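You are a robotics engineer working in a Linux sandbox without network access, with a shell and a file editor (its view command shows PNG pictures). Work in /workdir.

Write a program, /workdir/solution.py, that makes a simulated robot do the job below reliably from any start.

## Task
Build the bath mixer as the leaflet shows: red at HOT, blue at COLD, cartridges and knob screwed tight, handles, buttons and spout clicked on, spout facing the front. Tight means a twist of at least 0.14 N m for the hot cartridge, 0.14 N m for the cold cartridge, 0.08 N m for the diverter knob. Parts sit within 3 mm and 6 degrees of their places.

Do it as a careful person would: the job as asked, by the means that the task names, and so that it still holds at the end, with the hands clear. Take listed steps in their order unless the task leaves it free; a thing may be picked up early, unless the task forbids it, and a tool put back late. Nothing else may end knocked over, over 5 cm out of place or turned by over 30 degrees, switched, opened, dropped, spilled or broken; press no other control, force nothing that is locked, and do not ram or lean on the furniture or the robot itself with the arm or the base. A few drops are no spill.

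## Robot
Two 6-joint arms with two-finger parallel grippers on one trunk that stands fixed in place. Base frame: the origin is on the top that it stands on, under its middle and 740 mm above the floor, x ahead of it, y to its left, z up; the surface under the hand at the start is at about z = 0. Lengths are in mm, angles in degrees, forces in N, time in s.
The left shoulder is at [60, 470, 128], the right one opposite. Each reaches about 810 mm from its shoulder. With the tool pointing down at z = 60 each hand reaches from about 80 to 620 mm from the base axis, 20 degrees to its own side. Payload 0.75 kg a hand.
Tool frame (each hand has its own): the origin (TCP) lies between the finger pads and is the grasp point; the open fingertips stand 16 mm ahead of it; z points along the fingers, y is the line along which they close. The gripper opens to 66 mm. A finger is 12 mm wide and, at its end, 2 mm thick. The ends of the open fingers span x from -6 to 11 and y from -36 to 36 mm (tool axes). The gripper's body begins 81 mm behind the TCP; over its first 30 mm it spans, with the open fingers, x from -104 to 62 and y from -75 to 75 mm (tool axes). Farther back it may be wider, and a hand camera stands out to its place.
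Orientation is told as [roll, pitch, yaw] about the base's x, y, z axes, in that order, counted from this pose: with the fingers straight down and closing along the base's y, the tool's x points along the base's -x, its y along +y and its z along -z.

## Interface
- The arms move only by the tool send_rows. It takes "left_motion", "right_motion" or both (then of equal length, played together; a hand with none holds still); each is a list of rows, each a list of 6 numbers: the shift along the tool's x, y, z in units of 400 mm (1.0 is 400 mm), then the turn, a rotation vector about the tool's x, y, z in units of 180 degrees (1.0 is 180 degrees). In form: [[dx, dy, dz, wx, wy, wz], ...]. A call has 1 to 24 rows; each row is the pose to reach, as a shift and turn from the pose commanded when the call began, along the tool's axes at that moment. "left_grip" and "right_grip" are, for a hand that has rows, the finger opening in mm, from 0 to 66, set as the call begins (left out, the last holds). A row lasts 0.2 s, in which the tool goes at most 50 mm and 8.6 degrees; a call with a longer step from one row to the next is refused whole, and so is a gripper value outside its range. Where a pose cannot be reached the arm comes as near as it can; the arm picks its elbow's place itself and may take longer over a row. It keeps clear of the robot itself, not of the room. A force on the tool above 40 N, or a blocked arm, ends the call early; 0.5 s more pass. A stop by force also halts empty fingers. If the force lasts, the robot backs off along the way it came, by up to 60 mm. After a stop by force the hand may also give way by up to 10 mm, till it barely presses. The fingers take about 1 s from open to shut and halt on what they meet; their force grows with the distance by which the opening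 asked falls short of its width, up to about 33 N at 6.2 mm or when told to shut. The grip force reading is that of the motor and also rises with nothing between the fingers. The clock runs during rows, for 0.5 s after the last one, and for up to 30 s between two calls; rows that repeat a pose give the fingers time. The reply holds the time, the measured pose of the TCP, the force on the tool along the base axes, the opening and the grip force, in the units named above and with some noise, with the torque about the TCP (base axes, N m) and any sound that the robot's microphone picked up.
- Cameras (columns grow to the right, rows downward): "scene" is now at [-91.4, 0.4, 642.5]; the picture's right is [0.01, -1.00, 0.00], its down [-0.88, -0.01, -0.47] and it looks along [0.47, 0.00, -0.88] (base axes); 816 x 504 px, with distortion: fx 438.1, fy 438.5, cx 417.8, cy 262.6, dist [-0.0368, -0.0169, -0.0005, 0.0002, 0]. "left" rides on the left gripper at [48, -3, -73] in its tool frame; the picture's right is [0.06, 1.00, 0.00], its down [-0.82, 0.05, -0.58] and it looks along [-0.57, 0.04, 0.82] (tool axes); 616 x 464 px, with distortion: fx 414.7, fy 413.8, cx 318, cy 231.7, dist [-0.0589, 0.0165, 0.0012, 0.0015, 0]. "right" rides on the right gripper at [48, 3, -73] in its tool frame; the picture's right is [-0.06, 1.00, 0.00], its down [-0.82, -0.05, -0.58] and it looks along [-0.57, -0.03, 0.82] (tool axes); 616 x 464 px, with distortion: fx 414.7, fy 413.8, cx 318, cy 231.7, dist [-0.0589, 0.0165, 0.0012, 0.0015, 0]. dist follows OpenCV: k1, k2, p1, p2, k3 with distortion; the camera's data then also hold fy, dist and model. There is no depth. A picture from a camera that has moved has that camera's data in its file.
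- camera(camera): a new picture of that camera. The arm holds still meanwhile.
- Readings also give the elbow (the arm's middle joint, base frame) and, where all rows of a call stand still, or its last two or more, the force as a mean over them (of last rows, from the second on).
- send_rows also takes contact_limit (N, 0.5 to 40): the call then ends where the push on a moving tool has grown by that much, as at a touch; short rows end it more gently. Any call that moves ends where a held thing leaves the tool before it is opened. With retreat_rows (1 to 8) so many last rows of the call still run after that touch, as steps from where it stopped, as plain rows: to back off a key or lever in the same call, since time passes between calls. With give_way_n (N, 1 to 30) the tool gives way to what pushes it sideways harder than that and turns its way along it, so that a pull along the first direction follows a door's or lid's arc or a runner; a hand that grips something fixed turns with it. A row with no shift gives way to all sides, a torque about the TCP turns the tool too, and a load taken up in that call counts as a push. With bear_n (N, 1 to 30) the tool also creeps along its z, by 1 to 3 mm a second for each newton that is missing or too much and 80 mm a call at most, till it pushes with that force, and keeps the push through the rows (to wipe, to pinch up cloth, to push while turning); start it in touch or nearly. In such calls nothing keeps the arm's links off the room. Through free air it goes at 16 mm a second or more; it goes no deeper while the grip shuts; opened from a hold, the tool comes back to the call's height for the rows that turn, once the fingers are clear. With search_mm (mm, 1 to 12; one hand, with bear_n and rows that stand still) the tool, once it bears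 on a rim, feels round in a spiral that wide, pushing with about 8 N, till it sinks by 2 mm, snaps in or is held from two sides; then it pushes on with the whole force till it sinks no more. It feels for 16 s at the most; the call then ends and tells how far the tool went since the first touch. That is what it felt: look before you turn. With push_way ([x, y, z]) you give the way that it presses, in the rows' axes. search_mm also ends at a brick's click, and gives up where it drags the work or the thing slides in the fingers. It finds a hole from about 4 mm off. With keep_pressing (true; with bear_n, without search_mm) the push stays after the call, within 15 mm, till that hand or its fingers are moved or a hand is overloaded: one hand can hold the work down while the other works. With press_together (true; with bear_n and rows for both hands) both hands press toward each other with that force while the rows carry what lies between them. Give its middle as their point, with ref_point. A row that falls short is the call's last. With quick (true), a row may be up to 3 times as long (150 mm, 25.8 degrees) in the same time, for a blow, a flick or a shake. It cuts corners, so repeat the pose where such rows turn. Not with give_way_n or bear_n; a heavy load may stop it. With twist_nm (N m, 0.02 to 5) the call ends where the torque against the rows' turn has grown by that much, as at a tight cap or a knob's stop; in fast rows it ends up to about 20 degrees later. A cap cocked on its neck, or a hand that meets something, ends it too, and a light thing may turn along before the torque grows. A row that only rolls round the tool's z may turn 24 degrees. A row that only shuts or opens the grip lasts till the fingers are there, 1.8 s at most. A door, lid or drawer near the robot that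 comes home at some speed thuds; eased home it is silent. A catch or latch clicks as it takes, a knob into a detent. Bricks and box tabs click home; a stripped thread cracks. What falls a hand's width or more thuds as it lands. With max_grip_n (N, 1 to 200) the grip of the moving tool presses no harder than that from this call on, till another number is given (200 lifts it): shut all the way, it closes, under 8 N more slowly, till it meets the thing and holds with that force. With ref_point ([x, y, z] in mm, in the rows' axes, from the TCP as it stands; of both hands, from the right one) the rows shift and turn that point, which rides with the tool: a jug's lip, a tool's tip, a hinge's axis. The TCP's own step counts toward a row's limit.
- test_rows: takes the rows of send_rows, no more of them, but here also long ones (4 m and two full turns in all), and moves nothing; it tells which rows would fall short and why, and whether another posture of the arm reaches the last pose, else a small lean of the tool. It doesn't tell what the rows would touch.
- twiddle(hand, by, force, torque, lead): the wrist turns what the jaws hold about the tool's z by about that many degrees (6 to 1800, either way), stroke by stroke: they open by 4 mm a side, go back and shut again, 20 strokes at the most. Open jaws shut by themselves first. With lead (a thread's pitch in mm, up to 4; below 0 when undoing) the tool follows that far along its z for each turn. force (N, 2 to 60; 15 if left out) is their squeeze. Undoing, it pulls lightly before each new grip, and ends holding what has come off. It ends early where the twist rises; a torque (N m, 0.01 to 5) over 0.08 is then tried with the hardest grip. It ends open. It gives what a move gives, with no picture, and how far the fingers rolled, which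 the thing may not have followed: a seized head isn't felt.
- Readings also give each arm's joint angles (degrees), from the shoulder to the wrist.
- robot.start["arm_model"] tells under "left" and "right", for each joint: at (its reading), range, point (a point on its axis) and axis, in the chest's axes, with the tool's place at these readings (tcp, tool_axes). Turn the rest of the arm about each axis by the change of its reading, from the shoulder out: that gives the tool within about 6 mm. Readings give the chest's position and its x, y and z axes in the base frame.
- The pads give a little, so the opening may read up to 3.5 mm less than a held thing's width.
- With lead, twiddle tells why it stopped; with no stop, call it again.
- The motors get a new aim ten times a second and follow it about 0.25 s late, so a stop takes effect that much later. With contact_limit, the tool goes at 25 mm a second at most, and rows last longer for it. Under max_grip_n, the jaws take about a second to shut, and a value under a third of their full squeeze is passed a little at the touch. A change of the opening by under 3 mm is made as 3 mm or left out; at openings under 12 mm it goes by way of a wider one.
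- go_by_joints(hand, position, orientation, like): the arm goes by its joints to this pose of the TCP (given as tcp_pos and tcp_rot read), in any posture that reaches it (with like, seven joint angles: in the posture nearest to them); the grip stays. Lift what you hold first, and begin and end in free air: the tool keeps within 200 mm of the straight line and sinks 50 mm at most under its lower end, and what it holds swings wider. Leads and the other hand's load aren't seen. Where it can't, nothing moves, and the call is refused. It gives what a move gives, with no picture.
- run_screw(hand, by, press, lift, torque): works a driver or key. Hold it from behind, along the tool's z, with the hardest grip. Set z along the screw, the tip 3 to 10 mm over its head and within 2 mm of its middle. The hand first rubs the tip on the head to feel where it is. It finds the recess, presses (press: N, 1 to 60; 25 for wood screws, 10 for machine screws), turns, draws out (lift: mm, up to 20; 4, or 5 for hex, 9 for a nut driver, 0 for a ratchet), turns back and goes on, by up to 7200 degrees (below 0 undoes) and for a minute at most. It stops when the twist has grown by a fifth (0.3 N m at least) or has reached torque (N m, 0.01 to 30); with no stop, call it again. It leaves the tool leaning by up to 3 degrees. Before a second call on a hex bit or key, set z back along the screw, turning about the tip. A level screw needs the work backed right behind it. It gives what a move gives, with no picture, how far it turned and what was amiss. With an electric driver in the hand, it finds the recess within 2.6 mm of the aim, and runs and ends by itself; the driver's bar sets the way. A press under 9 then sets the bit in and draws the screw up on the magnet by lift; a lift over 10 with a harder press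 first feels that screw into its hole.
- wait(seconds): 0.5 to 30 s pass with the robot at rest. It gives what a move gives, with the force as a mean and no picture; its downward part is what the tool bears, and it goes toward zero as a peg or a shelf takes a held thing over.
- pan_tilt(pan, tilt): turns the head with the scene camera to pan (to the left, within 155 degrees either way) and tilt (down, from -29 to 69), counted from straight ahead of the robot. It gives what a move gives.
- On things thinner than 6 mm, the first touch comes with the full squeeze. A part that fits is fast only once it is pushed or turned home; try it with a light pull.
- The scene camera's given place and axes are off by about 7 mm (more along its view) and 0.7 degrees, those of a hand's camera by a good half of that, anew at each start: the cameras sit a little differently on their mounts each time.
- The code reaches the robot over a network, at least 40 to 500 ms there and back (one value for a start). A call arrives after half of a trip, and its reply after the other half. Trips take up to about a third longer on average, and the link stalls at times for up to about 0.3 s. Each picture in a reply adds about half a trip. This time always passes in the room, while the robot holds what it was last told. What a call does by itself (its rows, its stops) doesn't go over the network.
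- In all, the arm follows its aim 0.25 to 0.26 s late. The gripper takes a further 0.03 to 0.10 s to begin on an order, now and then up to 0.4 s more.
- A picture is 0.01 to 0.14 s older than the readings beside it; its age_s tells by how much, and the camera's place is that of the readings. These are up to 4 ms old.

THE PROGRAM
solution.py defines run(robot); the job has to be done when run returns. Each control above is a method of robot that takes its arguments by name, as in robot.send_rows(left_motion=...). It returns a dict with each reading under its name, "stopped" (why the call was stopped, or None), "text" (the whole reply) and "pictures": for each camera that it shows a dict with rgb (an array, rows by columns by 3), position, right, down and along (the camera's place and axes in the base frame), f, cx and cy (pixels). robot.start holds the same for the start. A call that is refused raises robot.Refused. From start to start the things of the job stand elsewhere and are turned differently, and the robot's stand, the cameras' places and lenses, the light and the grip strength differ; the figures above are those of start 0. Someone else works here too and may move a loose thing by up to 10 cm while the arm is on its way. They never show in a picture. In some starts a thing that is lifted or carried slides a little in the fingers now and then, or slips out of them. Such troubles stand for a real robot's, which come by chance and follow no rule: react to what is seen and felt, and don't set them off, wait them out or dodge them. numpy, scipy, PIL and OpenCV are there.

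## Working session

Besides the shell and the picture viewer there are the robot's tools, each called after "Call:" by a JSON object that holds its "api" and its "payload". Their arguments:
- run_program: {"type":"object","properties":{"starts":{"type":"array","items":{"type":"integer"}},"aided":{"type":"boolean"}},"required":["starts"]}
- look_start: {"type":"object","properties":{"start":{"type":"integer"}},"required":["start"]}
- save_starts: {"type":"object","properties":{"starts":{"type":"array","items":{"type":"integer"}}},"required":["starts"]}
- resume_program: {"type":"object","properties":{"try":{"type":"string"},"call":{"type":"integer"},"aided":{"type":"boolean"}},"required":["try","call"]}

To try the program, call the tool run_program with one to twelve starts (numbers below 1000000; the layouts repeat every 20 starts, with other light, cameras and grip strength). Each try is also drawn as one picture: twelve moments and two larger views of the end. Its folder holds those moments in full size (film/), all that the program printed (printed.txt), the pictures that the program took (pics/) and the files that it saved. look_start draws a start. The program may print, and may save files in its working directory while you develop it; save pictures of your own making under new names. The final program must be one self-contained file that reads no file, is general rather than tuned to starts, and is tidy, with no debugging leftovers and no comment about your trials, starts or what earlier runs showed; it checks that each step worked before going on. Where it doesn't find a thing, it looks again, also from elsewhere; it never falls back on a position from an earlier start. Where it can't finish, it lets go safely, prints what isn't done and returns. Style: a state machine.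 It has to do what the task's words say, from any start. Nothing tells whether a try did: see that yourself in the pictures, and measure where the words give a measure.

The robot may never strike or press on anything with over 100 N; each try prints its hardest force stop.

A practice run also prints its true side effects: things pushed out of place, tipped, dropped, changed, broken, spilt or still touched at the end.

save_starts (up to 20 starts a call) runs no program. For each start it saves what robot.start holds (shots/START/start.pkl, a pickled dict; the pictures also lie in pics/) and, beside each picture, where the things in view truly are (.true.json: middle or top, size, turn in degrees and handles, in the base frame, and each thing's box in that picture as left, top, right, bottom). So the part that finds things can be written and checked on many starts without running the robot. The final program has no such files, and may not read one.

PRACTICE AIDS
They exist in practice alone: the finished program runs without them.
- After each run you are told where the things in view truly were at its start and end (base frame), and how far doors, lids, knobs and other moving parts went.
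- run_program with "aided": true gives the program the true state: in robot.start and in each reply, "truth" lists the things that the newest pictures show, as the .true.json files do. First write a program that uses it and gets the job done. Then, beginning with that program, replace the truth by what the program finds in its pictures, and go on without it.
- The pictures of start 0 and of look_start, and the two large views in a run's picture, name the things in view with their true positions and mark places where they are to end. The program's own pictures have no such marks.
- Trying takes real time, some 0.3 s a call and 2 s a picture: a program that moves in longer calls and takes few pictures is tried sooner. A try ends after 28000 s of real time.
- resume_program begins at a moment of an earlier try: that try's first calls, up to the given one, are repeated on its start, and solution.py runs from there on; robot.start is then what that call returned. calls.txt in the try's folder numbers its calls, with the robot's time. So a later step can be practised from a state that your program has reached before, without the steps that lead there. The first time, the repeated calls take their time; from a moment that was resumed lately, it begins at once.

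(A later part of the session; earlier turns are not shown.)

Call:
{"api": "run_program", "payload": {"starts": [201,205,207,225,245,221,208,210,211,218,203,219]}}

```text
start 201: the program ran to its end; ended at 1630 s after 830 calls; force stops 0; side effects: none; picture: runs/057_start201/film.png
truly, at the start (base frame, mm): valve seat middle [469.0, 150.0, 6.0], turned 105.0 degrees; valve shroud middle [526.0, 240.0, 14.0], turned -83.0 degrees; valve seat middle [264.0, 302.0, 6.0], turned -25.0 degrees; valve shroud middle [213.0, 92.0, 14.0], turned -138.0 degrees; spout collar middle [220.0, -194.0, 6.0], turned 45.0 degrees; hot cartridge middle [399.0, 348.0, 35.0], turned -89.0 degrees; hot cross handle middle [134.0, 287.0, 14.0], turned -127.0 degrees; hot index button middle [401.0, 243.0, 20.0], turned -89.0 degrees; cold cartridge middle [400.0, 293.0, 35.0], turned -89.0 degrees; cold cross handle middle [252.0, 203.0, 14.0], turned -86.0 degrees; cold index button middle [402.0, 198.0, 20.0], turned -89.0 degrees; bath spout middle [400.0, -443.0, 13.0], turned 38.0 degrees; diverter knob middle [105.0, -347.0, 15.0], turned -180.0 degrees; bath mixer body middle [370.0, -50.0, 42.0], turned -90.0 degrees; cartridge block middle [400.0, 273.0, 9.0], turned -89.0 degrees; mixer leaflet middle [643.0, -68.0, 133.0], turned -82.0 degrees
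truly, at the end (base frame, mm): valve shroud middle [357.0, 41.0, 92.0], turned -124.0 degrees; valve shroud middle [357.0, -139.0, 92.0], turned -166.0 degrees; spout collar middle [359.0, -49.0, 84.0], turned 45.0 degrees; hot cross handle middle [358.0, 40.0, 122.0], turned -91.0 degrees; hot index button middle [358.0, 40.0, 137.0], turned -128.0 degrees; cold cross handle middle [358.0, -140.0, 122.0], turned -179.0 degrees; cold index button middle [358.0, -140.0, 137.0], turned -129.0 degrees; bath spout middle [316.0, -50.0, 123.0], turned -91.0 degrees; diverter knob middle [413.0, -50.0, 85.0], turned -83.0 degrees
hot valve seat: mounted
cold valve seat: mounted
hot cartridge: mounted
cold cartridge: mounted
hot shroud: mounted
cold shroud: mounted
diverter knob: mounted
hot handle: mounted
cold handle: mounted
hot button: mounted
cold button: mounted
collar: mounted
spout: mounted
The mixer is built.

start 205: the program ran to its end; ended at 1261 s after 792 calls; force stops 0; side effects: none; picture: runs/057_start205/film.png
truly, at the start (base frame, mm): valve seat middle [216.0, 538.0, 6.0], turned -104.0 degrees; valve shroud middle [462.0, 153.0, 14.0], turned -114.0 degrees; valve seat middle [170.0, 149.0, 6.0], turned -88.0 degrees; valve shroud middle [107.0, 94.0, 14.0], turned -59.0 degrees; spout collar middle [313.0, -304.0, 6.0], turned 62.0 degrees; hot cartridge middle [371.0, 486.0, 35.0], turned -91.0 degrees; hot cross handle middle [288.0, 329.0, 14.0], turned -83.0 degrees; hot index button middle [368.0, 381.0, 20.0], turned -91.0 degrees; cold cartridge middle [369.0, 431.0, 35.0], turned -91.0 degrees; cold cross handle middle [76.0, 228.0, 14.0], turned -110.0 degrees; cold index button middle [367.0, 336.0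, 20.0], turned -91.0 degrees; bath spout middle [448.0, -222.0, 13.0], turned 94.0 degrees; diverter knob middle [164.0, -221.0, 15.0], turned 95.0 degrees; cartridge block middle [369.0, 411.0, 9.0], turned -91.0 degrees; spout block middle [403.0, -172.0, 36.0], turned -69.0 degrees; bath mixer body middle [320.0, 50.0, 42.0], turned -90.0 degrees
truly, at the end (base frame, mm): valve shroud middle [307.0, 140.0, 92.0], turned -140.0 degrees; valve shroud middle [307.0, -40.0, 92.0], turned -54.0 degrees; spout collar middle [308.0, 51.0, 84.0], turned 82.0 degrees; hot cross handle middle [308.0, 140.0, 122.0], turned -91.0 degrees; hot index button middle [308.0, 140.0, 137.0], turned -150.0 degrees; cold cross handle middle [308.0, -40.0, 122.0], turned -178.0 degrees; cold index button middle [308.0, -40.0, 137.0], turned -131.0 degrees; bath spout middle [266.0, 50.0, 123.0], turned -90.0 degrees; diverter knob middle [363.0, 50.0, 85.0], turned 109.0 degrees; cartridge block middle [369.0, 411.0, 9.0], turned -91.0 degrees
hot valve seat: mounted
cold valve seat: mounted
hot cartridge: mounted
cold cartridge: mounted
hot shroud: mounted
cold shroud: the part slipped out of the hand
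cold shroud: mounted
diverter knob: mounted
hot handle: mounted
cold handle: mounted
hot button: mounted
cold button: mounted
collar: mounted
spout: mounted
The mixer is built.

start 207: the program ran to its end; ended at 1213 s after 761 calls; force stops 0; side effects: none; picture: runs/057_start207/film.png
truly, at the start (base frame, mm): valve seat middle [552.0, 124.0, 6.0], turned -89.0 degrees; valve shroud middle [309.0, 417.0, 14.0], turned 33.0 degrees; valve seat middle [527.0, 36.0, 6.0], turned -171.0 degrees; valve shroud middle [200.0, -248.0, 14.0], turned -23.0 degrees; spout collar middle [229.0, -28.0, 6.0], turned -65.0 degrees; hot cartridge middle [409.0, 269.0, 35.0], turned -92.0 degrees; hot cross handle middle [304.0, 229.0, 14.0], turned -81.0 degrees; hot index button middle [405.0, 164.0, 20.0], turned -92.0 degrees; cold cartridge middle [407.0, 214.0, 35.0], turned -92.0 degrees; cold cross handle middle [141.0, 64.0, 14.0], turned 108.0 degrees; cold index button middle [403.0, 119.0, 20.0], turned -92.0 degrees; bath spout middle [458.0, -449.0, 13.0], turned 48.0 degrees; diverter knob middle [331.0, -316.0, 15.0], turned -154.0 degrees; bath mixer body middle [370.0, -100.0, 42.0], turned -90.0 degrees; cartridge block middle [406.0, 194.0, 9.0], turned -92.0 degrees; spout block middle [458.0, -376.0, 36.0], turned -122.0 degrees
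truly, at the end (base frame, mm): valve shroud middle [357.0, -10.0, 92.0], turned -8.0 degrees; valve shroud middle [358.0, -191.0, 92.0], turned -23.0 degrees; spout collar middle [357.0, -100.0, 84.0], turned -83.0 degrees; hot cross handle middle [358.0, -10.0, 122.0], turned -90.0 degrees; hot index button middle [358.0, -10.0, 137.0], turned -111.0 degrees; cold cross handle middle [358.0, -190.0, 122.0], turned 90.0 degrees; cold index button middle [358.0, -190.0, 137.0], turned -130.0 degrees; bath spout middle [316.0, -100.0, 123.0], turned -91.0 degrees; diverter knob middle [413.0, -100.0, 85.0], turned -40.0 degrees
hot valve seat: mounted
cold valve seat: mounted
hot cartridge: mounted
cold cartridge: mounted
hot shroud: mounted
cold shroud: mounted
diverter knob: mounted
hot handle: mounted
cold handle: mounted
hot button: mounted
cold button: mounted
collar: mounted
spout: mounted
The mixer is built.

start 225: the program ran to its end; ended at 1486 s after 860 calls; force stops 0; side effects: none; picture: runs/057_start225/film.png
truly, at the start (base frame, mm): valve seat middle [216.0, 538.0, 6.0], turned -104.0 degrees; valve shroud middle [462.0, 153.0, 14.0], turned -114.0 degrees; valve seat middle [170.0, 149.0, 6.0], turned -88.0 degrees; valve shroud middle [107.0, 94.0, 14.0], turned -59.0 degrees; spout collar middle [313.0, -304.0, 6.0], turned 62.0 degrees; hot cartridge middle [371.0, 486.0, 35.0], turned -91.0 degrees; hot cross handle middle [288.0, 329.0, 14.0], turned -83.0 degrees; hot index button middle [368.0, 381.0, 20.0], turned -91.0 degrees; cold cartridge middle [369.0, 431.0, 35.0], turned -91.0 degrees; cold cross handle middle [76.0, 228.0, 14.0], turned -110.0 degrees; cold index button middle [367.0, 336.0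, 20.0], turned -91.0 degrees; bath spout middle [448.0, -222.0, 13.0], turned 94.0 degrees; diverter knob middle [164.0, -221.0, 15.0], turned 95.0 degrees; cartridge block middle [369.0, 411.0, 9.0], turned -91.0 degrees; spout block middle [403.0, -172.0, 36.0], turned -69.0 degrees
truly, at the end (base frame, mm): valve shroud middle [308.0, 140.0, 92.0], turned -154.0 degrees; valve shroud middle [308.0, -41.0, 92.0], turned -80.0 degrees; spout collar middle [308.0, 50.0, 84.0], turned 82.0 degrees; hot cross handle middle [308.0, 140.0, 122.0], turned -89.0 degrees; hot index button middle [308.0, 140.0, 137.0], turned -150.0 degrees; cold cross handle middle [308.0, -40.0, 122.0], turned -178.0 degrees; cold index button middle [308.0, -40.0, 137.0], turned -151.0 degrees; bath spout middle [266.0, 50.0, 123.0], turned -89.0 degrees; diverter knob middle [363.0, 50.0, 85.0], turned -15.0 degrees; cartridge block middle [367.0, 411.0, 9.0], turned -91.0 degrees
hot valve seat: mounted
cold valve seat: mounted
hot cartridge: mounted
cold cartridge: mounted
hot shroud: mounted
cold shroud: mounted
diverter knob: mounted
hot handle: mounted
cold handle: mounted
hot button: mounted
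cold button: mounted
collar: the part is 3 mm aside, 1 mm high, 0 degrees askew
collar: mounted
spout: mounted
The mixer is built.

start 245: the program ran to its end; ended at 3504 s after 1843 calls; force stops 0; side effects: none; picture: runs/057_start245/film.png
truly, at the start (base frame, mm): valve seat middle [216.0, 538.0, 6.0], turned -104.0 degrees; valve shroud middle [462.0, 153.0, 14.0], turned -114.0 degrees; valve seat middle [170.0, 149.0, 6.0], turned -88.0 degrees; valve shroud middle [107.0, 94.0, 14.0], turned -59.0 degrees; spout collar middle [313.0, -304.0, 6.0], turned 62.0 degrees; hot cartridge middle [371.0, 486.0, 35.0], turned -91.0 degrees; hot cross handle middle [288.0, 329.0, 14.0], turned -83.0 degrees; hot index button middle [368.0, 381.0, 20.0], turned -91.0 degrees; cold cartridge middle [369.0, 431.0, 35.0], turned -91.0 degrees; cold cross handle middle [76.0, 228.0, 14.0], turned -110.0 degrees; cold index button middle [367.0, 336.0, 20.0], turned -91.0 degrees; bath spout middle [448.0, -222.0, 13.0], turned 94.0 degrees; diverter knob middle [164.0, -221.0, 15.0], turned 95.0 degrees; cartridge block middle [369.0, 411.0, 9.0], turned -91.0 degrees; spout block middle [403.0, -172.0, 36.0], turned -69.0 degrees
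truly, at the end (base frame, mm): valve shroud middle [308.0, 141.0, 92.0], turned -136.0 degrees; valve shroud middle [307.0, -40.0, 92.0], turned -82.0 degrees; spout collar middle [307.0, 50.0, 84.0], turned 81.0 degrees; hot cross handle middle [308.0, 140.0, 122.0], turned -90.0 degrees; hot index button middle [308.0, 140.0, 137.0], turned -150.0 degrees; cold cross handle middle [308.0, -40.0, 122.0], turned -179.0 degrees; cold index button middle [308.0, -40.0, 137.0], turned -151.0 degrees; bath spout middle [513.0, -282.0, 13.0], turned -2.0 degrees; diverter knob middle [363.0, 50.0, 85.0], turned 116.0 degrees; cartridge block middle [368.0, 411.0, 9.0], turned -91.0 degrees
hot valve seat: mounted
cold valve seat: mounted
hot cartridge: mounted
cold cartridge: mounted
hot shroud: mounted
cold shroud: mounted
diverter knob: mounted
hot handle: mounted
cold handle: the part stopped 15 mm short
cold handle: mounted
hot button: mounted
cold button: mounted
collar: mounted
Not done: spout

start 221: the program ran to its end; ended at 1591 s after 878 calls; force stops 0; side effects: none; picture: runs/057_start221/film.png
truly, at the start (base frame, mm): valve seat middle [469.0, 150.0, 6.0], turned 105.0 degrees; valve shroud middle [526.0, 240.0, 14.0], turned -83.0 degrees; valve seat middle [264.0, 302.0, 6.0], turned -25.0 degrees; valve shroud middle [213.0, 92.0, 14.0], turned -138.0 degrees; spout collar middle [220.0, -194.0, 6.0], turned 45.0 degrees; hot cartridge middle [399.0, 348.0, 35.0], turned -89.0 degrees; hot cross handle middle [134.0, 287.0, 14.0], turned -127.0 degrees; hot index button middle [401.0, 243.0, 20.0], turned -89.0 degrees; cold cartridge middle [400.0, 293.0, 35.0], turned -89.0 degrees; cold cross handle middle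 [252.0, 203.0, 14.0], turned -86.0 degrees; cold index button middle [402.0, 198.0, 20.0], turned -89.0 degrees; bath spout middle [400.0, -443.0, 13.0], turned 38.0 degrees; diverter knob middle [105.0, -347.0, 15.0], turned -180.0 degrees; bath mixer body middle [370.0, -50.0, 42.0], turned -90.0 degrees; cartridge block middle [400.0, 273.0, 9.0], turned -89.0 degrees; mixer leaflet middle [643.0, -68.0, 133.0], turned -82.0 degrees
truly, at the end (base frame, mm): valve shroud middle [359.0, 40.0, 92.0], turned -124.0 degrees; valve shroud middle [359.0, -141.0, 92.0], turned -158.0 degrees; spout collar middle [358.0, -51.0, 84.0], turned 45.0 degrees; hot cross handle middle [358.0, 40.0, 122.0], turned -91.0 degrees; hot index button middle [358.0, 40.0, 137.0], turned -128.0 degrees; cold cross handle middle [358.0, -140.0, 122.0], turned -180.0 degrees; cold index button middle [358.0, -140.0, 137.0], turned -129.0 degrees; bath spout middle [316.0, -50.0, 123.0], turned -90.0 degrees; diverter knob middle [413.0, -50.0, 85.0], turned -96.0 degrees
hot valve seat: mounted
cold valve seat: mounted
hot cartridge: mounted
cold cartridge: mounted
hot shroud: mounted
cold shroud: mounted
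diverter knob: mounted
hot handle: mounted
cold handle: mounted
hot button: mounted
cold button: mounted
collar: mounted
spout: mounted
The mixer is built.

start 208: the program ran to its end; ended at 1337 s after 845 calls; force stops 0; side effects: none; picture: runs/057_start208/film.png
truly, at the start (base frame, mm): valve seat middle [247.0, 3.0, 6.0], turned 74.0 degrees; valve shroud middle [479.0, 416.0, 14.0], turned -88.0 degrees; valve seat middle [281.0, 271.0, 6.0], turned 105.0 degrees; valve shroud middle [498.0, 215.0, 14.0], turned -103.0 degrees; spout collar middle [312.0, -412.0, 6.0], turned -32.0 degrees; hot cartridge middle [382.0, 371.0, 35.0], turned -104.0 degrees; hot cross handle middle [163.0, 341.0, 14.0], turned -104.0 degrees; hot index button middle [357.0, 269.0, 20.0], turned -104.0 degrees; cold cartridge middle [369.0, 317.0, 35.0], turned -104.0 degrees; cold cross handle middle [169.0, 249.0, 14.0], turned -94.0 degrees; cold index button middle [347.0, 225.0, 20.0], turned -104.0 degrees; bath spout middle [377.0, -257.0, 62.0], turned -72.0 degrees; diverter knob middle [193.0, -279.0, 15.0], turned 50.0 degrees; bath mixer body middle [370.0, 0.0, 42.0], turned -90.0 degrees; spout block middle [379.0, -256.0, 36.0], turned -72.0 degrees; cartridge block middle [364.0, 298.0, 9.0], turned -104.0 degrees
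truly, at the end (base frame, mm): valve shroud middle [357.0, 89.0, 92.0], turned -149.0 degrees; valve shroud middle [357.0, -90.0, 92.0], turned -144.0 degrees; spout collar middle [358.0, 0.0, 84.0], turned 7.0 degrees; hot cross handle middle [358.0, 90.0, 122.0], turned -92.0 degrees; hot index button middle [358.0, 90.0, 137.0], turned -143.0 degrees; cold cross handle middle [358.0, -90.0, 122.0], turned -179.0 degrees; cold index button middle [358.0, -90.0, 137.0], turned -124.0 degrees; bath spout middle [316.0, 0.0, 123.0], turned -91.0 degrees; diverter knob middle [413.0, 0.0, 85.0], turned 174.0 degrees
hot valve seat: mounted
cold valve seat: mounted
hot cartridge: mounted
cold cartridge: mounted
hot shroud: mounted
cold shroud: mounted
diverter knob: the place is out of reach in this grip
diverter knob: mounted
hot handle: mounted
cold handle: mounted
hot button: mounted
cold button: mounted
collar: mounted
spout: the part stopped 25 mm short
spout: mounted
The mixer is built.

start 210: the program ran to its end; ended at 1313 s after 815 calls; force stops 0; side effects: none; picture: runs/057_start210/film.png
truly, at the start (base frame, mm): valve seat middle [297.0, 469.0, 6.0], turned 129.0 degrees; valve shroud middle [170.0, 33.0, 14.0], turned -132.0 degrees; valve seat middle [261.0, 389.0, 6.0], turned 58.0 degrees; valve shroud middle [499.0, 13.0, 14.0], turned 67.0 degrees; spout collar middle [195.0, -80.0, 6.0], turned -96.0 degrees; hot cartridge middle [509.0, 414.0, 35.0], turned -116.0 degrees; hot cross handle middle [168.0, 261.0, 14.0], turned -128.0 degrees; hot index button middle [462.0, 320.0, 20.0], turned -116.0 degrees; cold cartridge middle [484.0, 365.0, 35.0], turned -116.0 degrees; cold cross handle middle [348.0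, 296.0, 14.0], turned -63.0 degrees; cold index button middle [442.0, 279.0, 20.0], turned -116.0 degrees; bath spout middle [419.0, -311.0, 62.0], turned -119.0 degrees; diverter knob middle [155.0, -161.0, 15.0], turned 72.0 degrees; bath mixer body middle [370.0, 0.0, 42.0], turned -90.0 degrees; cartridge block middle [475.0, 347.0, 9.0], turned -116.0 degrees; spout block middle [420.0, -312.0, 36.0], turned -119.0 degrees
truly, at the end (base frame, mm): valve shroud middle [358.0, 90.0, 92.0], turned -132.0 degrees; valve shroud middle [358.0, -91.0, 92.0], turned 27.0 degrees; spout collar middle [357.0, 0.0, 84.0], turned -75.0 degrees; hot cross handle middle [358.0, 90.0, 122.0], turned -89.0 degrees; hot index button middle [358.0, 90.0, 137.0], turned -176.0 degrees; cold cross handle middle [358.0, -90.0, 122.0], turned -178.0 degrees; cold index button middle [358.0, -90.0, 137.0], turned -157.0 degrees; bath spout middle [316.0, -1.0, 123.0], turned -89.0 degrees; diverter knob middle [413.0, 0.0, 85.0], turned -147.0 degrees
hot valve seat: mounted
cold valve seat: mounted
hot cartridge: mounted
cold cartridge: mounted
hot shroud: mounted
cold shroud: mounted
diverter knob: mounted
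hot handle: mounted
cold handle: mounted
hot button: mounted
cold button: mounted
collar: mounted
spout: mounted
The mixer is built.

start 211: the program ran to its end; ended at 1481 s after 868 calls; force stops 0; side effects: none; picture: runs/057_start211/film.png
truly, at the start (base frame, mm): valve seat middle [381.0, 367.0, 6.0], turned -34.0 degrees; valve shroud middle [275.0, 249.0, 14.0], turned -118.0 degrees; valve seat middle [190.0, -87.0, 6.0], turned 152.0 degrees; valve shroud middle [515.0, -68.0, 14.0], turned -165.0 degrees; spout collar middle [196.0, -142.0, 6.0], turned 118.0 degrees; hot cartridge middle [420.0, 265.0, 35.0], turned -60.0 degrees; hot cross handle middle [197.0, 240.0, 14.0], turned 96.0 degrees; hot index button middle [472.0, 174.0, 20.0], turned -60.0 degrees; cold cartridge middle [447.0, 217.0, 35.0], turned -60.0 degrees; cold cross handle middle [315.0, 134.0, 14.0], turned -94.0 degrees; cold index button middle [495.0, 135.0, 20.0], turned -60.0 degrees; bath spout middle [480.0, -428.0, 62.0], turned -90.0 degrees; diverter knob middle [364.0, -429.0, 15.0], turned -71.0 degrees; bath mixer body middle [370.0, -150.0, 42.0], turned -90.0 degrees; cartridge block middle [457.0, 200.0, 9.0], turned -60.0 degrees; spout block middle [482.0, -428.0, 36.0], turned -90.0 degrees
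truly, at the end (base frame, mm): valve shroud middle [357.0, -61.0, 92.0], turned 81.0 degrees; valve shroud middle [358.0, -240.0, 92.0], turned -146.0 degrees; spout collar middle [358.0, -150.0, 84.0], turned 97.0 degrees; hot cross handle middle [358.0, -60.0, 122.0], turned -89.0 degrees; hot index button middle [358.0, -60.0, 137.0], turned 139.0 degrees; cold cross handle middle [358.0, -240.0, 122.0], turned -179.0 degrees; cold index button middle [358.0, -240.0, 137.0], turned -81.0 degrees; bath spout middle [316.0, -152.0, 123.0], turned -87.0 degrees; diverter knob middle [413.0, -150.0, 85.0], turned 60.0 degrees; spout block middle [480.0, -428.0, 36.0], turned -90.0 degrees
hot valve seat: mounted
cold valve seat: mounted
hot cartridge: mounted
cold cartridge: mounted
hot shroud: mounted
cold shroud: mounted
diverter knob: mounted
hot handle: mounted
cold handle: mounted
hot button: mounted
cold button: mounted
collar: mounted
spout: mounted
The mixer is built.

start 218: the program ran to its end; ended at 1422 s after 805 calls; force stops 0; side effects: none; picture: runs/057_start218/film.png
truly, at the start (base frame, mm): valve seat middle [461.0, 228.0, 6.0], turned 56.0 degrees; valve shroud middle [307.0, 471.0, 14.0], turned 117.0 degrees; valve seat middle [190.0, 284.0, 6.0], turned 122.0 degrees; valve shroud middle [518.0, 456.0, 14.0], turned -142.0 degrees; spout collar middle [214.0, -54.0, 6.0], turned 121.0 degrees; hot cartridge middle [342.0, 379.0, 35.0], turned -74.0 degrees; hot cross handle middle [202.0, 356.0, 14.0], turned -107.0 degrees; hot index button middle [370.0, 278.0, 20.0], turned -74.0 degrees; cold cartridge middle [357.0, 326.0, 35.0], turned -74.0 degrees; cold cross handle middle [123.0, 192.0, 14.0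], turned -117.0 degrees; cold index button middle [382.0, 234.0, 20.0], turned -74.0 degrees; bath spout middle [386.0, -285.0, 62.0], turned -123.0 degrees; diverter knob middle [145.0, -342.0, 15.0], turned -128.0 degrees; bath mixer body middle [370.0, 0.0, 42.0], turned -90.0 degrees; cartridge block middle [362.0, 307.0, 9.0], turned -74.0 degrees; spout block middle [388.0, -286.0, 36.0], turned -123.0 degrees
truly, at the end (base frame, mm): valve shroud middle [357.0, 91.0, 92.0], turned 58.0 degrees; valve shroud middle [359.0, -89.0, 92.0], turned 160.0 degrees; spout collar middle [357.0, 1.0, 84.0], turned 102.0 degrees; hot cross handle middle [358.0, 90.0, 122.0], turned -91.0 degrees; hot index button middle [358.0, 90.0, 137.0], turned -93.0 degrees; cold cross handle middle [358.0, -90.0, 122.0], turned -179.0 degrees; cold index button middle [358.0, -90.0, 137.0], turned -114.0 degrees; bath spout middle [316.0, -1.0, 123.0], turned -89.0 degrees; diverter knob middle [413.0, 0.0, 85.0], turned 15.0 degrees
hot valve seat: mounted
cold valve seat: mounted
hot cartridge: mounted
cold cartridge: mounted
hot shroud: mounted
cold shroud: mounted
diverter knob: mounted
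hot handle: mounted
cold handle: mounted
hot button: mounted
cold button: mounted
collar: mounted
spout: mounted
The mixer is built.

start 203: the program ran to its end; ended at 1362 s after 768 calls; force stops 0; side effects: none; picture: runs/057_start203/film.png
truly, at the start (base frame, mm): valve seat middle [279.0, 541.0, 6.0], turned -140.0 degrees; valve shroud middle [563.0, 231.0, 14.0], turned -9.0 degrees; valve seat middle [139.0, -9.0, 6.0], turned 147.0 degrees; valve shroud middle [234.0, 350.0, 14.0], turned 127.0 degrees; spout collar middle [185.0, -162.0, 6.0], turned 178.0 degrees; hot cartridge middle [397.0, 417.0, 35.0], turned -91.0 degrees; hot cross handle middle [303.0, 245.0, 14.0], turned -79.0 degrees; hot index button middle [395.0, 312.0, 20.0], turned -91.0 degrees; cold cartridge middle [396.0, 362.0, 35.0], turned -91.0 degrees; cold cross handle middle [104.0, 180.0, 14.0], turned -84.0 degrees; cold index button middle [394.0, 267.0, 20.0], turned -91.0 degrees; bath spout middle [331.0, -281.0, 62.0], turned -79.0 degrees; diverter knob middle [85.0, -318.0, 15.0], turned 81.0 degrees; spout block middle [333.0, -280.0, 36.0], turned -79.0 degrees; cartridge block middle [395.0, 342.0, 9.0], turned -91.0 degrees; mixer leaflet middle [545.0, -91.0, 133.0], turned -84.0 degrees
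truly, at the end (base frame, mm): valve shroud middle [307.0, -89.0, 92.0], turned -70.0 degrees; valve shroud middle [308.0, 91.0, 92.0], turned 86.0 degrees; spout collar middle [308.0, 1.0, 84.0], turned 158.0 degrees; hot cross handle middle [308.0, 90.0, 122.0], turned -92.0 degrees; hot index button middle [308.0, 90.0, 137.0], turned -132.0 degrees; cold cross handle middle [308.0, -90.0, 122.0], turned -179.0 degrees; cold index button middle [308.0, -90.0, 137.0], turned -151.0 degrees; bath spout middle [266.0, -2.0, 123.0], turned -88.0 degrees; diverter knob middle [363.0, 0.0, 85.0], turned -175.0 degrees
hot valve seat: mounted
cold valve seat: mounted
hot cartridge: mounted
cold cartridge: mounted
hot shroud: mounted
cold shroud: mounted
diverter knob: mounted
hot handle: mounted
cold handle: mounted
hot button: mounted
cold button: mounted
collar: mounted
spout: mounted
The mixer is built.

start 219: the program ran to its end; ended at 1317 s after 805 calls; force stops 0; side effects: none; picture: runs/057_start219/film.png
truly, at the start (base frame, mm): valve seat middle [135.0, 142.0, 6.0], turned 117.0 degrees; valve shroud middle [499.0, 230.0, 14.0], turned 117.0 degrees; valve seat middle [543.0, 77.0, 6.0], turned 113.0 degrees; valve shroud middle [388.0, 442.0, 14.0], turned -19.0 degrees; spout collar middle [217.0, 59.0, 6.0], turned -74.0 degrees; hot cartridge middle [403.0, 348.0, 35.0], turned -88.0 degrees; hot cross handle middle [252.0, 345.0, 14.0], turned -92.0 degrees; hot index button middle [407.0, 243.0, 20.0], turned -88.0 degrees; cold cartridge middle [405.0, 293.0, 35.0], turned -88.0 degrees; cold cross handle middle [256.0, 191.0, 14.0], turned -119.0 degrees; cold index button middle [409.0, 198.0, 20.0], turned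 -88.0 degrees; bath spout middle [437.0, -344.0, 62.0], turned -101.0 degrees; diverter knob middle [241.0, -427.0, 15.0], turned -173.0 degrees; bath mixer body middle [370.0, -50.0, 42.0], turned -90.0 degrees; cartridge block middle [406.0, 273.0, 9.0], turned -88.0 degrees; spout block middle [439.0, -344.0, 36.0], turned -101.0 degrees
truly, at the end (base frame, mm): valve shroud middle [357.0, -141.0, 92.0], turned 78.0 degrees; valve shroud middle [358.0, 40.0, 92.0], turned -78.0 degrees; spout collar middle [358.0, -50.0, 84.0], turned -93.0 degrees; hot cross handle middle [358.0, 40.0, 122.0], turned -92.0 degrees; hot index button middle [358.0, 40.0, 137.0], turned -128.0 degrees; cold cross handle middle [358.0, -140.0, 122.0], turned -179.0 degrees; cold index button middle [358.0, -140.0, 137.0], turned -129.0 degrees; bath spout middle [316.0, -50.0, 123.0], turned -90.0 degrees; diverter knob middle [413.0, -50.0, 85.0], turned -40.0 degrees
hot valve seat: mounted
cold valve seat: mounted
hot cartridge: mounted
cold cartridge: mounted
hot shroud: mounted
cold shroud: mounted
diverter knob: mounted
hot handle: mounted
cold handle: mounted
hot button: mounted
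cold button: mounted
collar: mounted
spout: mounted
The mixer is built.
```

```bash
cd /workdir/runs/057_start245; ls; wc -l dev.txt; cat printed.txt | tail -20; grep -n "spout" dev.txt | cut -c1-200 | sed -n 1,80p
```

```text
calls.txt
ck
dev.txt
film
film.png
log.pkl
log01.pkl
log02.pkl
log03.pkl
pics
printed.txt
solution.py
1321 dev.txt
hot valve seat: mounted
cold valve seat: mounted
hot cartridge: mounted
cold cartridge: mounted
hot shroud: mounted
cold shroud: mounted
diverter knob: mounted
hot handle: mounted
cold handle: the part stopped 15 mm short
cold handle: mounted
hot button: mounted
cold button: mounted
collar: mounted
Not done: spout
10:20 table [321.7 54.8 0.0] blo86(400,-169) blo69(378,417) sea90(172,156) but81(375,341) col80(307,-298) shr79(108,102) sea77(226,549) shr76(466,156) but76(377,387) kno64(159,-213) car63(379,438) car
12:22 table [321.7 54.8 0.0] blo86(400,-169) blo69(378,417) sea90(172,156) but81(375,341) col80(307,-298) shr79(108,102) sea77(226,549) shr76(466,156) but76(377,387) kno64(159,-213) car63(379,438) car
494:734 -- CHOOSE spout t 1187.6
495:734 plan right spout into its block 9.5 [486.3 -162.2 15.1] [437.7 -155.6 6.1] [12.0 36.0 94.0 64.0 62.0 -118.0] [53.0 48.0 55.0 -34.0 100.0 -55.0] lean 40.0 tilt 92.5 0.32
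496:734 -- APPROACH spout t 1187.6
502:739 -- GRASP spout t 1196.0
508:751 -- CARRY spout t 1221.8
509:754 -- SET_DOWN spout t 1228.0
517:768 -- CHOOSE spout t 1246.4
519:768 -- APPROACH spout t 1246.4
523:771 -- GRASP spout t 1260.5
528:780 -- CARRY spout t 1283.5
529:783 -- SET_DOWN spout t 1288.6
536:796 -- CHOOSE spout t 1306.6
538:796 -- APPROACH spout t 1306.6
542:799 -- GRASP spout t 1319.5
548:807 -- CARRY spout t 1340.3
549:808 -- SET_DOWN spout t 1344.5
554:821 -- CHOOSE spout t 1363.2
556:821 -- APPROACH spout t 1363.2
560:824 -- GRASP spout t 1375.5
565:833 -- CARRY spout t 1396.7
566:834 -- SET_DOWN spout t 1398.4
572:847 -- CHOOSE spout t 1418.0
574:847 -- APPROACH spout t 1418.0
578:850 -- GRASP spout t 1430.1
583:859 -- CARRY spout t 1451.2
584:860 -- SET_DOWN spout t 1452.8
590:874 -- CHOOSE spout t 1471.7
592:874 -- APPROACH spout t 1471.7
596:877 -- GRASP spout t 1483.4
601:889 -- CARRY spout t 1508.1
602:890 -- SET_DOWN spout t 1509.8
609:903 -- CHOOSE spout t 1527.6
611:903 -- APPROACH spout t 1527.6
615:906 -- GRASP spout t 1539.9
620:914 -- CARRY spout t 1559.6
621:917 -- SET_DOWN spout t 1566.2
627:928 -- CHOOSE spout t 1582.4
629:928 -- APPROACH spout t 1582.4
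633:931 -- GRASP spout t 1592.9
639:941 -- CARRY spout t 1612.5
640:942 -- SET_DOWN spout t 1616.3
648:953 -- CHOOSE spout t 1631.9
650:953 -- APPROACH spout t 1631.9
654:956 -- GRASP spout t 1642.3
660:966 -- CARRY spout t 1662.8
661:967 -- SET_DOWN spout t 1666.7
667:977 -- CHOOSE spout t 1681.4
669:977 -- APPROACH spout t 1681.4
673:980 -- GRASP spout t 1692.4
679:991 -- CARRY spout t 1715.0
680:992 -- SET_DOWN spout t 1718.9
686:1006 -- CHOOSE spout t 1737.5
688:1006 -- APPROACH spout t 1737.5
692:1009 -- GRASP spout t 1747.5
698:1019 -- CARRY spout t 1767.5
699:1020 -- SET_DOWN spout t 1771.2
705:1030 -- CHOOSE spout t 1785.4
707:1030 -- APPROACH spout t 1785.4
711:1033 -- GRASP spout t 1796.1
717:1041 -- CARRY spout t 1814.7
718:1042 -- SET_DOWN spout t 1818.4
724:1056 -- CHOOSE spout t 1838.8
726:1056 -- APPROACH spout t 1838.8
730:1059 -- GRASP spout t 1849.9
736:1067 -- CARRY spout t 1868.2
737:1068 -- SET_DOWN spout t 1872.2
743:1082 -- CHOOSE spout t 1892.1
745:1082 -- APPROACH spout t 1892.1
749:1085 -- GRASP spout t 1903.2
755:1097 -- CARRY spout t 1927.0
756:1098 -- SET_DOWN spout t 1931.2
762:1112 -- CHOOSE spout t 1950.7
764:1112 -- APPROACH spout t 1950.7
768:1115 -- GRASP spout t 1962.7
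774:1123 -- CARRY spout t 1982.2
775:1124 -- SET_DOWN spout t 1986.5
781:1135 -- CHOOSE spout t 2002.1
783:1135 -- APPROACH spout t 2002.1
```

```bash
cd /workdir/dev/src; wc -l *; cat 60_planning*
```

```text
    14 00_head.py
   215 10_geometry.py
   284 20_vision.py
    67 30_body.py
   174 35_parts.py
    78 36_finding.py
   334 40_arm.py
   187 50_table.py
    37 55_steps.py
   281 60_planning.py
   700 70_job.py
  2371 total
# ---------------------------------------------------------------- planning

PAD_MIDDLE = 12.0       # the jaws bear on a part this far ahead of the TCP
HANDY_SPOT = np.array([200, 0, 0])      # in easy reach of both arms
EASY_COST = 10.0        # a plan with no more awkwardness than this is taken at once
RELAY_COST = 14.0       # setting a part down on the way is worth this much awkwardness


def seated(shape, axes, slide=0.0):
    """The tool's pose in a part's frame, when it has these axes and the part sits well between its pads."""
    return Pose((shape.tips + TIPS - PAD_MIDDLE + slide) * Z, axes) @ Pose([-shape.seat, 0, -PAD_MIDDLE])


def grasp(shape, yaw, lean, slide=0.0):
    """A grip in which the tool leans about the line along which the jaws close."""
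    return seated(shape, rotation(yaw * Z) @ DOWN @ rotation(lean * Y), slide)


def grasp_yaws(thing):
    shape = thing.shape
    if 20 < thing.pose.tilt < 160 and shape is not HANDLE:
        level = heading(np.cross(Z, thing.pose.R.T @ Z)) - 90
        return [level, level + 180]
    if shape is SPOUT:
        return [shape.jaws + offset for offset in (0, -9, 9, -12, 12)]
    return shape.jaws + np.arange(0, 360, shape.period or 15)


def stages(thing):
    """The tilts at which a thing may be set down, best first. A hand can tip it by little more than 90 degrees."""
    return [90, 180] if thing.pose.tilt > 120 else [0, 8, thing.pose.tilt] if thing.fallen else [0]


def holds(thing, tilt):
    """The leans and slides of the grips in which a thing may be brought to that tilt, best first."""
    now = thing.pose.tilt if thing.fallen else 0
    leans = [lean for lean in range(-175, 181, 5) if max(abs(abs(lean) - now), abs(abs(lean) - tilt)) < 56]
    ideal = 0 if thing.shape is HANDLE and tilt < 20 else (now + tilt) / 2      # the spokes leave little room to lean
    slides = (-5, -7) if now > 120 else (0, 12, 24) if thing.shape is SPOUT and now else (0,)
    return [(lean, slide) for slide in slides for lean in sorted(leans, key=lambda lean: abs(abs(lean) - ideal))[:15]]


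def opening(shape):
    return min(shape.width + 20, OPEN)


def backed_off(arm, thing, tool):
    """The tool drawn back till the fingertips are clear of the thing, leaning as the arm's reach demands."""
    local = tool.inv()(thing.pose(thing.shape.hull))
    between = local[np.abs(local[:, 0]) < 30, 2]
    back = max(TIPS - between.min(initial=TIPS) + HOVER, 0)
    tool = tool @ Pose(-back * Z)
    axis = unit(np.cross(Z, arm.chain.shoulder - tool.p))
    leaning = (tool.turned(rotation(lean * axis), tool(TIPS * Z)) for lean in np.arange(0, back / 6, 1.5))
    return next((pose for pose in leaning if arm.reaches(pose)), tool)


def aloft(arm, pose, level, radius=1e3):
    """The pose raised to that level and drawn toward the shoulder till it is within reach and radius."""
    pose = pose.shifted(max(level - pose.p[2], 0) * Z)
    inward = (arm.chain.shoulder - pose.p) * [1, 1, 0]
    for drawn in np.arange(max(norm(inward) - radius, 0), max(norm(inward) - 200, 1), 8):
        if arm.reaches(pose.shifted(unit(inward) * drawn)):
            return pose.shifted(unit(inward) * drawn)
    return pose


def overlook(arm, thing, grip):
    """An upright pose that has the whole thing in the camera's view: turned like that grip, or else outward."""
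    axes, points = (thing.pose @ grip).R, thing.pose(thing.shape.hull)
    level = points[:, 2].max() + 60 + thing.shape.span / 3
    outward = rotation(heading(thing.middle - arm.chain.shoulder) * Z) @ DOWN
    for axes in [rotation(turn * Z) @ turn_onto(axes[:, 2], -Z) @ axes for turn in (0, -10, 10)] + [outward]:
        overhang = max(((points - thing.middle) @ axes[:, 0]).max() - 25, 0)
        pose = Pose(thing.middle * [1, 1, 0] + overhang * axes[:, 0] + level * Z, axes)
        if arm.reaches(pose):
            break
    return aloft(arm, pose, level)


def awkwardness(arm, poses, gap, solids):
    """How near the arm comes to its limits and to other things at these poses; inf if too near."""
    joints = np.array([arm.joints(pose) for pose in poses])
    if not all(arm.allows(q) for q in joints) or abs(joints[0, 5]) > 169:
        return np.inf
    room = np.min([arm.room(q, gap, solids) for q in joints[:2]], axis=0)
    if room.min() < 0.5:
        return np.inf
    crowding, roll = np.maximum(12 - room[1:], 0), abs(joints[0, 5])
    return (0.1 * (crowding ** 2).max() + roll / 70 + max(roll - 163, 0) + max(40 - joints[:, 2].min(), 0) / 3
            + max(joints[:, 2].max() - 148, 0) / 2 + max(joints[:, 4].max() - 110, 0) / 3)


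@dataclass
class Plan:
    """How to move a thing: grip is the tool in its frame, target its pose when it is down."""
    arm: Arm
    thing: Thing
    grip: Pose
    target: Pose
    cost: float
    step: Step = None       # none if it only goes to another place on the table
    gap: float = 0.0        # the opening of the jaws, if they only drag it


def cheapest(plans):
    return min((plan for plan in plans if plan and plan.cost < np.inf), key=lambda plan: plan.cost, default=None)


class Planner:
    """Chooses the arm, the grip and the way for moving one thing."""

    def __init__(self, table, arms):
        self.table, self.arms = table, arms

    def lift(self, thing):
        """How far a thing has to go straight up before it is free."""
        plumb = thing.middle * [1, 1, 0] + np.arange(0, 160, 2)[:, None] * Z
        under = np.min([solid.distance(plumb) for solid in self.table.solids(thing)], axis=0) < 2
        return max(plumb[under, 2].max() - thing.pose(thing.shape.hull)[:, 2].min(), 0) + 12

    def pick_cost(self, arm, thing, grip, pose):
        tool, there = pose @ grip, Thing(thing.shape, pose)
        poses = [tool, backed_off(arm, there, tool), tool.shifted(28 * Z)]
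        return awkwardness(arm, poses, opening(thing.shape), self.table.solids(thing) + there.solids)

    def put_cost(self, arm, thing, grip, target, rise):
        tool, there = target.shifted(1.5 * Z) @ grip, Thing(thing.shape, target)
        poses = [tool, backed_off(arm, there, tool), tool.shifted(rise * Z)]
        return awkwardness(arm, poses, thing.shape.width + 14, self.table.solids(thing))

    def best_pick(self, arm, thing, lean, slide=0.0):
        grips, pose = [grasp(thing.shape, yaw, lean, slide) for yaw in grasp_yaws(thing)], self.table.rested(thing)
        return min(((self.pick_cost(arm, thing, grip, pose), grip) for grip in grips), key=lambda pair: pair[0])

    def fitting(self, arm, thing, grip, step, cost=0.0):
        """The best of the equal ways in which a part in this grip can go onto the body."""
        plans = []
        for yaw in np.arange(0, 360, thing.shape.period if step.clicks and thing.shape.period else 20):
            target = self.table.body @ Pose.upright([*step.at, step.rest], yaw)
            put = self.put_cost(arm, thing, grip, target, step.over + HOVER - step.rest)
            # The camera, which looks along the tool's -x, is best turned to the middle of the body.
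            put += 2 + 2 * (target @ grip).R[:, 0] @ unit((self.table.body([*PORTS["hub"], step.rest]) - target.p))
            if step.twist:
                put += max(arm.joints(target @ grip)[5] + 20, 0) / 40
            plans.append(Plan(arm, thing, grip, target, cost + put, step))
        return cheapest(plans)

    def finishes(self, step, thing, picked):
        """The best plan to mount a part, either picked where it is or as if it stood at hand."""
        shape, best = thing.shape, None
        for lean in sorted(range(-16, 17, 2), key=abs):
            price = abs(lean) * (2.0 if step.twist or shape is HANDLE else 0.7)
            for arm in self.arms:
                pick, grip = self.best_pick(arm, thing, lean) if picked else (0, grasp(shape, shape.jaws, lean))
                if price + pick < (best.cost if best else np.inf):
                    best = cheapest([best, self.fitting(arm, thing, grip, step, price + pick)])
        return best

    def mounting(self, step, thing):
        """The plan that brings a part onto the body or, failing that, to a better place."""
        finish = self.finishes(step, thing, False)
        direct = None if thing.fallen else self.finishes(step, thing, True)
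        patience = np.inf if thing.shape is SPOUT else RELAY_COST * (1 + 2 * thing.moves)
        if not finish or direct and direct.cost < finish.cost + patience:
            return direct
        best = None
        for tilt, price in zip(stages(thing), (0, 2, 8)):
            for hold in holds(thing, tilt):
                for arm in self.arms:
                    cost, grip = self.best_pick(arm, thing, *hold)
                    if price + cost + 1 < (best.cost if best else np.inf):
                        relay = self.relay(arm, thing, grip, tilt, None if thing.fallen else finish, price + cost)
                        best = cheapest([best, relay])
                if best and (best.cost < EASY_COST or not thing.fallen):
                    return best
        return best or direct

    def relay(self, arm, thing, grip, tilt, finish=None, cost=0.0):
        """Sets a part down at that tilt, for the arm of the finishing plan or else for the same arm."""
        if thing.shape is SPOUT and tilt < 20:
            return self.nesting(arm, thing, grip, cost)
        jaws = grip.R[:, 1]
        lie = rotation(np.copysign(tilt, np.cross(Z, grip.R[:, 2]) @ jaws) * jaws)
        spots = [spot for spot in self.free_spots(thing, finish.target.p * [1, 1, 0] if finish else thing.middle)
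                 if all(norm((spot - a.chain.shoulder)[:2]) < 545 for a in (arm, finish.arm if finish else arm))]
        best = None
        for rank, spot in enumerate(spots[:12] + spots[12:140:8]):
            price = cost + rank / 2 + (self.handiness(finish, spot) if finish else 0)
            for yaw in np.arange(0, 360, 30) if price < np.inf else ():
                there = Thing(thing.shape, thing.shape.resting(rotation(yaw * Z) @ lie).shifted(spot))
                total = price + self.put_cost(arm, thing, grip, there.pose, 20)
                if total < (best.cost if best else np.inf) and not finish:
                    total += self.next_pick_cost(arm, thing, there)
                best = cheapest([best, Plan(arm, thing, grip, there.pose, total)])
            if best and best.cost < cost + 10:
                break
        return best

    def nesting(self, arm, thing, grip, cost):
        """Stands the spout in its block, if possible with its outlet on the post."""
        plans = []
        for block in self.table.all_of(SPOUT_BLOCK):
            others = self.table.solids(block)[1:] if thing in self.table.carried else self.table.assembly()
            for yaw in np.arange(-180, 180, 15):
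                target = block.pose @ Pose.upright([*NESTING.at, NESTING.rest], yaw)
                if gaps(target(SPOUT.hull), others).min() > 15:
                    put = self.put_cost(arm, thing, grip, target, NESTING.over + HOVER) + 16 * (yaw != 0)
                    put += 6 * ((target @ grip).R[2, 0] < -0.3)     # from under the hand the camera sees little
                    plans.append(Plan(arm, thing, grip, target, cost + put, NESTING))
        return cheapest(plans)

    def free_spots(self, thing, near):
        """Places on the table with room for a thing and a hand, those on its way first."""
        spots = np.mgrid[110:520:20, -400:401:20, 10:11].reshape(3, -1).T.astype(float)
        room = np.min([solid.distance(spots) for solid in self.table.solids(thing)[1:]], axis=0) - thing.shape.span / 2
        spots, room = spots[room > 22] * [1, 1, 0], room[room > 22]
        way = np.linalg.norm(spots - thing.pose.p, axis=1) / 2 + np.linalg.norm(spots - near, axis=1)
        return spots[np.argsort(way + 4 * np.maximum(50 - room, 0))]

    def handiness(self, finish, spot):
        """What it would cost to pick the thing from that spot for the finishing plan."""
        return min(self.pick_cost(finish.arm, finish.thing, finish.grip, Pose.upright(spot, yaw))
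                   for yaw in np.arange(0, 360, 30))

    def next_pick_cost(self, arm, thing, there):
        """What it would cost to pick the thing from there for its next stage."""
        lean, slide = holds(there, stages(there)[0])[0] if there.shape is not HANDLE else (there.pose.tilt / 2, 0)
        return min(self.pick_cost(arm, thing, grasp(thing.shape, yaw, sign * lean, slide), there.pose)
                   for yaw in grasp_yaws(there)[::1 + len(grasp_yaws(there)) // 8] for sign in (1, -1))

    def dragging(self, thing):
        """The plan that draws a thing away from what it lies against, by whatever part of it the jaws have room for."""
        solids, points = self.table.solids(thing), np.vstack([solid.skin(5) for solid in thing.solids])

        def crowding(way):
            shortfall = [np.maximum(20 - gaps(points + share * way, solids[1:]), 0) for share in (0.3, 0.6, 1)]
            return np.sum(np.square(shortfall)) / 20 + norm(thing.middle + way - HANDY_SPOT)

        way, plans = min(corners(12, 45, 0), key=crowding), []
        for solid in thing.solids[::1 + len(thing.solids) // 6]:
            for yaw, lean in ((yaw, lean) for yaw in range(0, 360, 15) for lean in (0, -30, 30)):
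                tips = Pose([*solid.middle[:2], max(solid.middle[2] - 7, points[:, 2].min() + 4)],
                            rotation(yaw * Z) @ DOWN @ rotation(lean * Y))
                local = tips.inv()(points)
                across = local[np.abs(local[:, 0]) < 8, 1]
                tool = tips @ Pose([-3.4, (across.min() + across.max()) / 2, -TIPS])
                gap = min(np.ptp(across) + 11, OPEN)
                for arm in self.arms:
                    cost = gap / 8 + abs(lean) / 5 + awkwardness(arm, [tool, tool @ Pose(-40 * Z)], gap,
                                                                 solids + thing.solids)
                    if cost < np.inf:
                        cost += awkwardness(arm, [tool.shifted(way), tool.shifted(way + 30 * Z)], gap, solids)
                    plans.append(Plan(arm, thing, thing.pose.inv() @ tool, thing.pose.shifted(way), cost, gap=gap))
        return cheapest(plans)


def route(arm, goal, solids, load=None):
    """Legs of joint paths to the goal: up, across and down, as low as is safe. None if there is no way."""
    start, ends = arm.tool, [arm.q, arm.joints(goal)]
    end_room = [arm.room(q, arm.gap, solids, load).min() for q in ends]
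    best = np.inf, None
    for level, radius in [(level, 1e3) for level in (0, 100, 135, 170, 205, 240)] + [(240, 380), (280, 280)]:
        up, over = aloft(arm, start, level, radius), aloft(arm, goal, level, radius)
        first, last = arm.joints(up), arm.joints(over)
        count = int(np.max(np.abs(last - first) * np.maximum(LEVER, 2)) / 26) + 1
        legs = [arm.straight(start, up), list(np.linspace(first, last, count + 1)[1:]), arm.straight(over, goal)]
        path = [q for leg in legs for q in leg]
        if not np.all((np.array(path) > JOINT_LOW - 4) & (np.array(path) < JOINT_HIGH + 2)):
            continue
        shortfall = 0.0
        for q in path:
            room = arm.room(q, arm.gap, solids, load).min()
            wanted = min([26] + [ease + 0.3 * norm((q - end) * LEVER) for ease, end in zip(end_room, ends)])
            shortfall += max(wanted - room, 0) ** 2 if room > min(2, *end_room) - 1 else np.inf
        if shortfall + level / 10 < best[0]:
            moving = [norm(up.p - start.p) > 3, True, norm(over.p - goal.p) > 3]
            best = shortfall + level / 10, [leg for leg, moves in zip(legs, moving) if moves]
        if shortfall < 4:
            break
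    return best[1]
```

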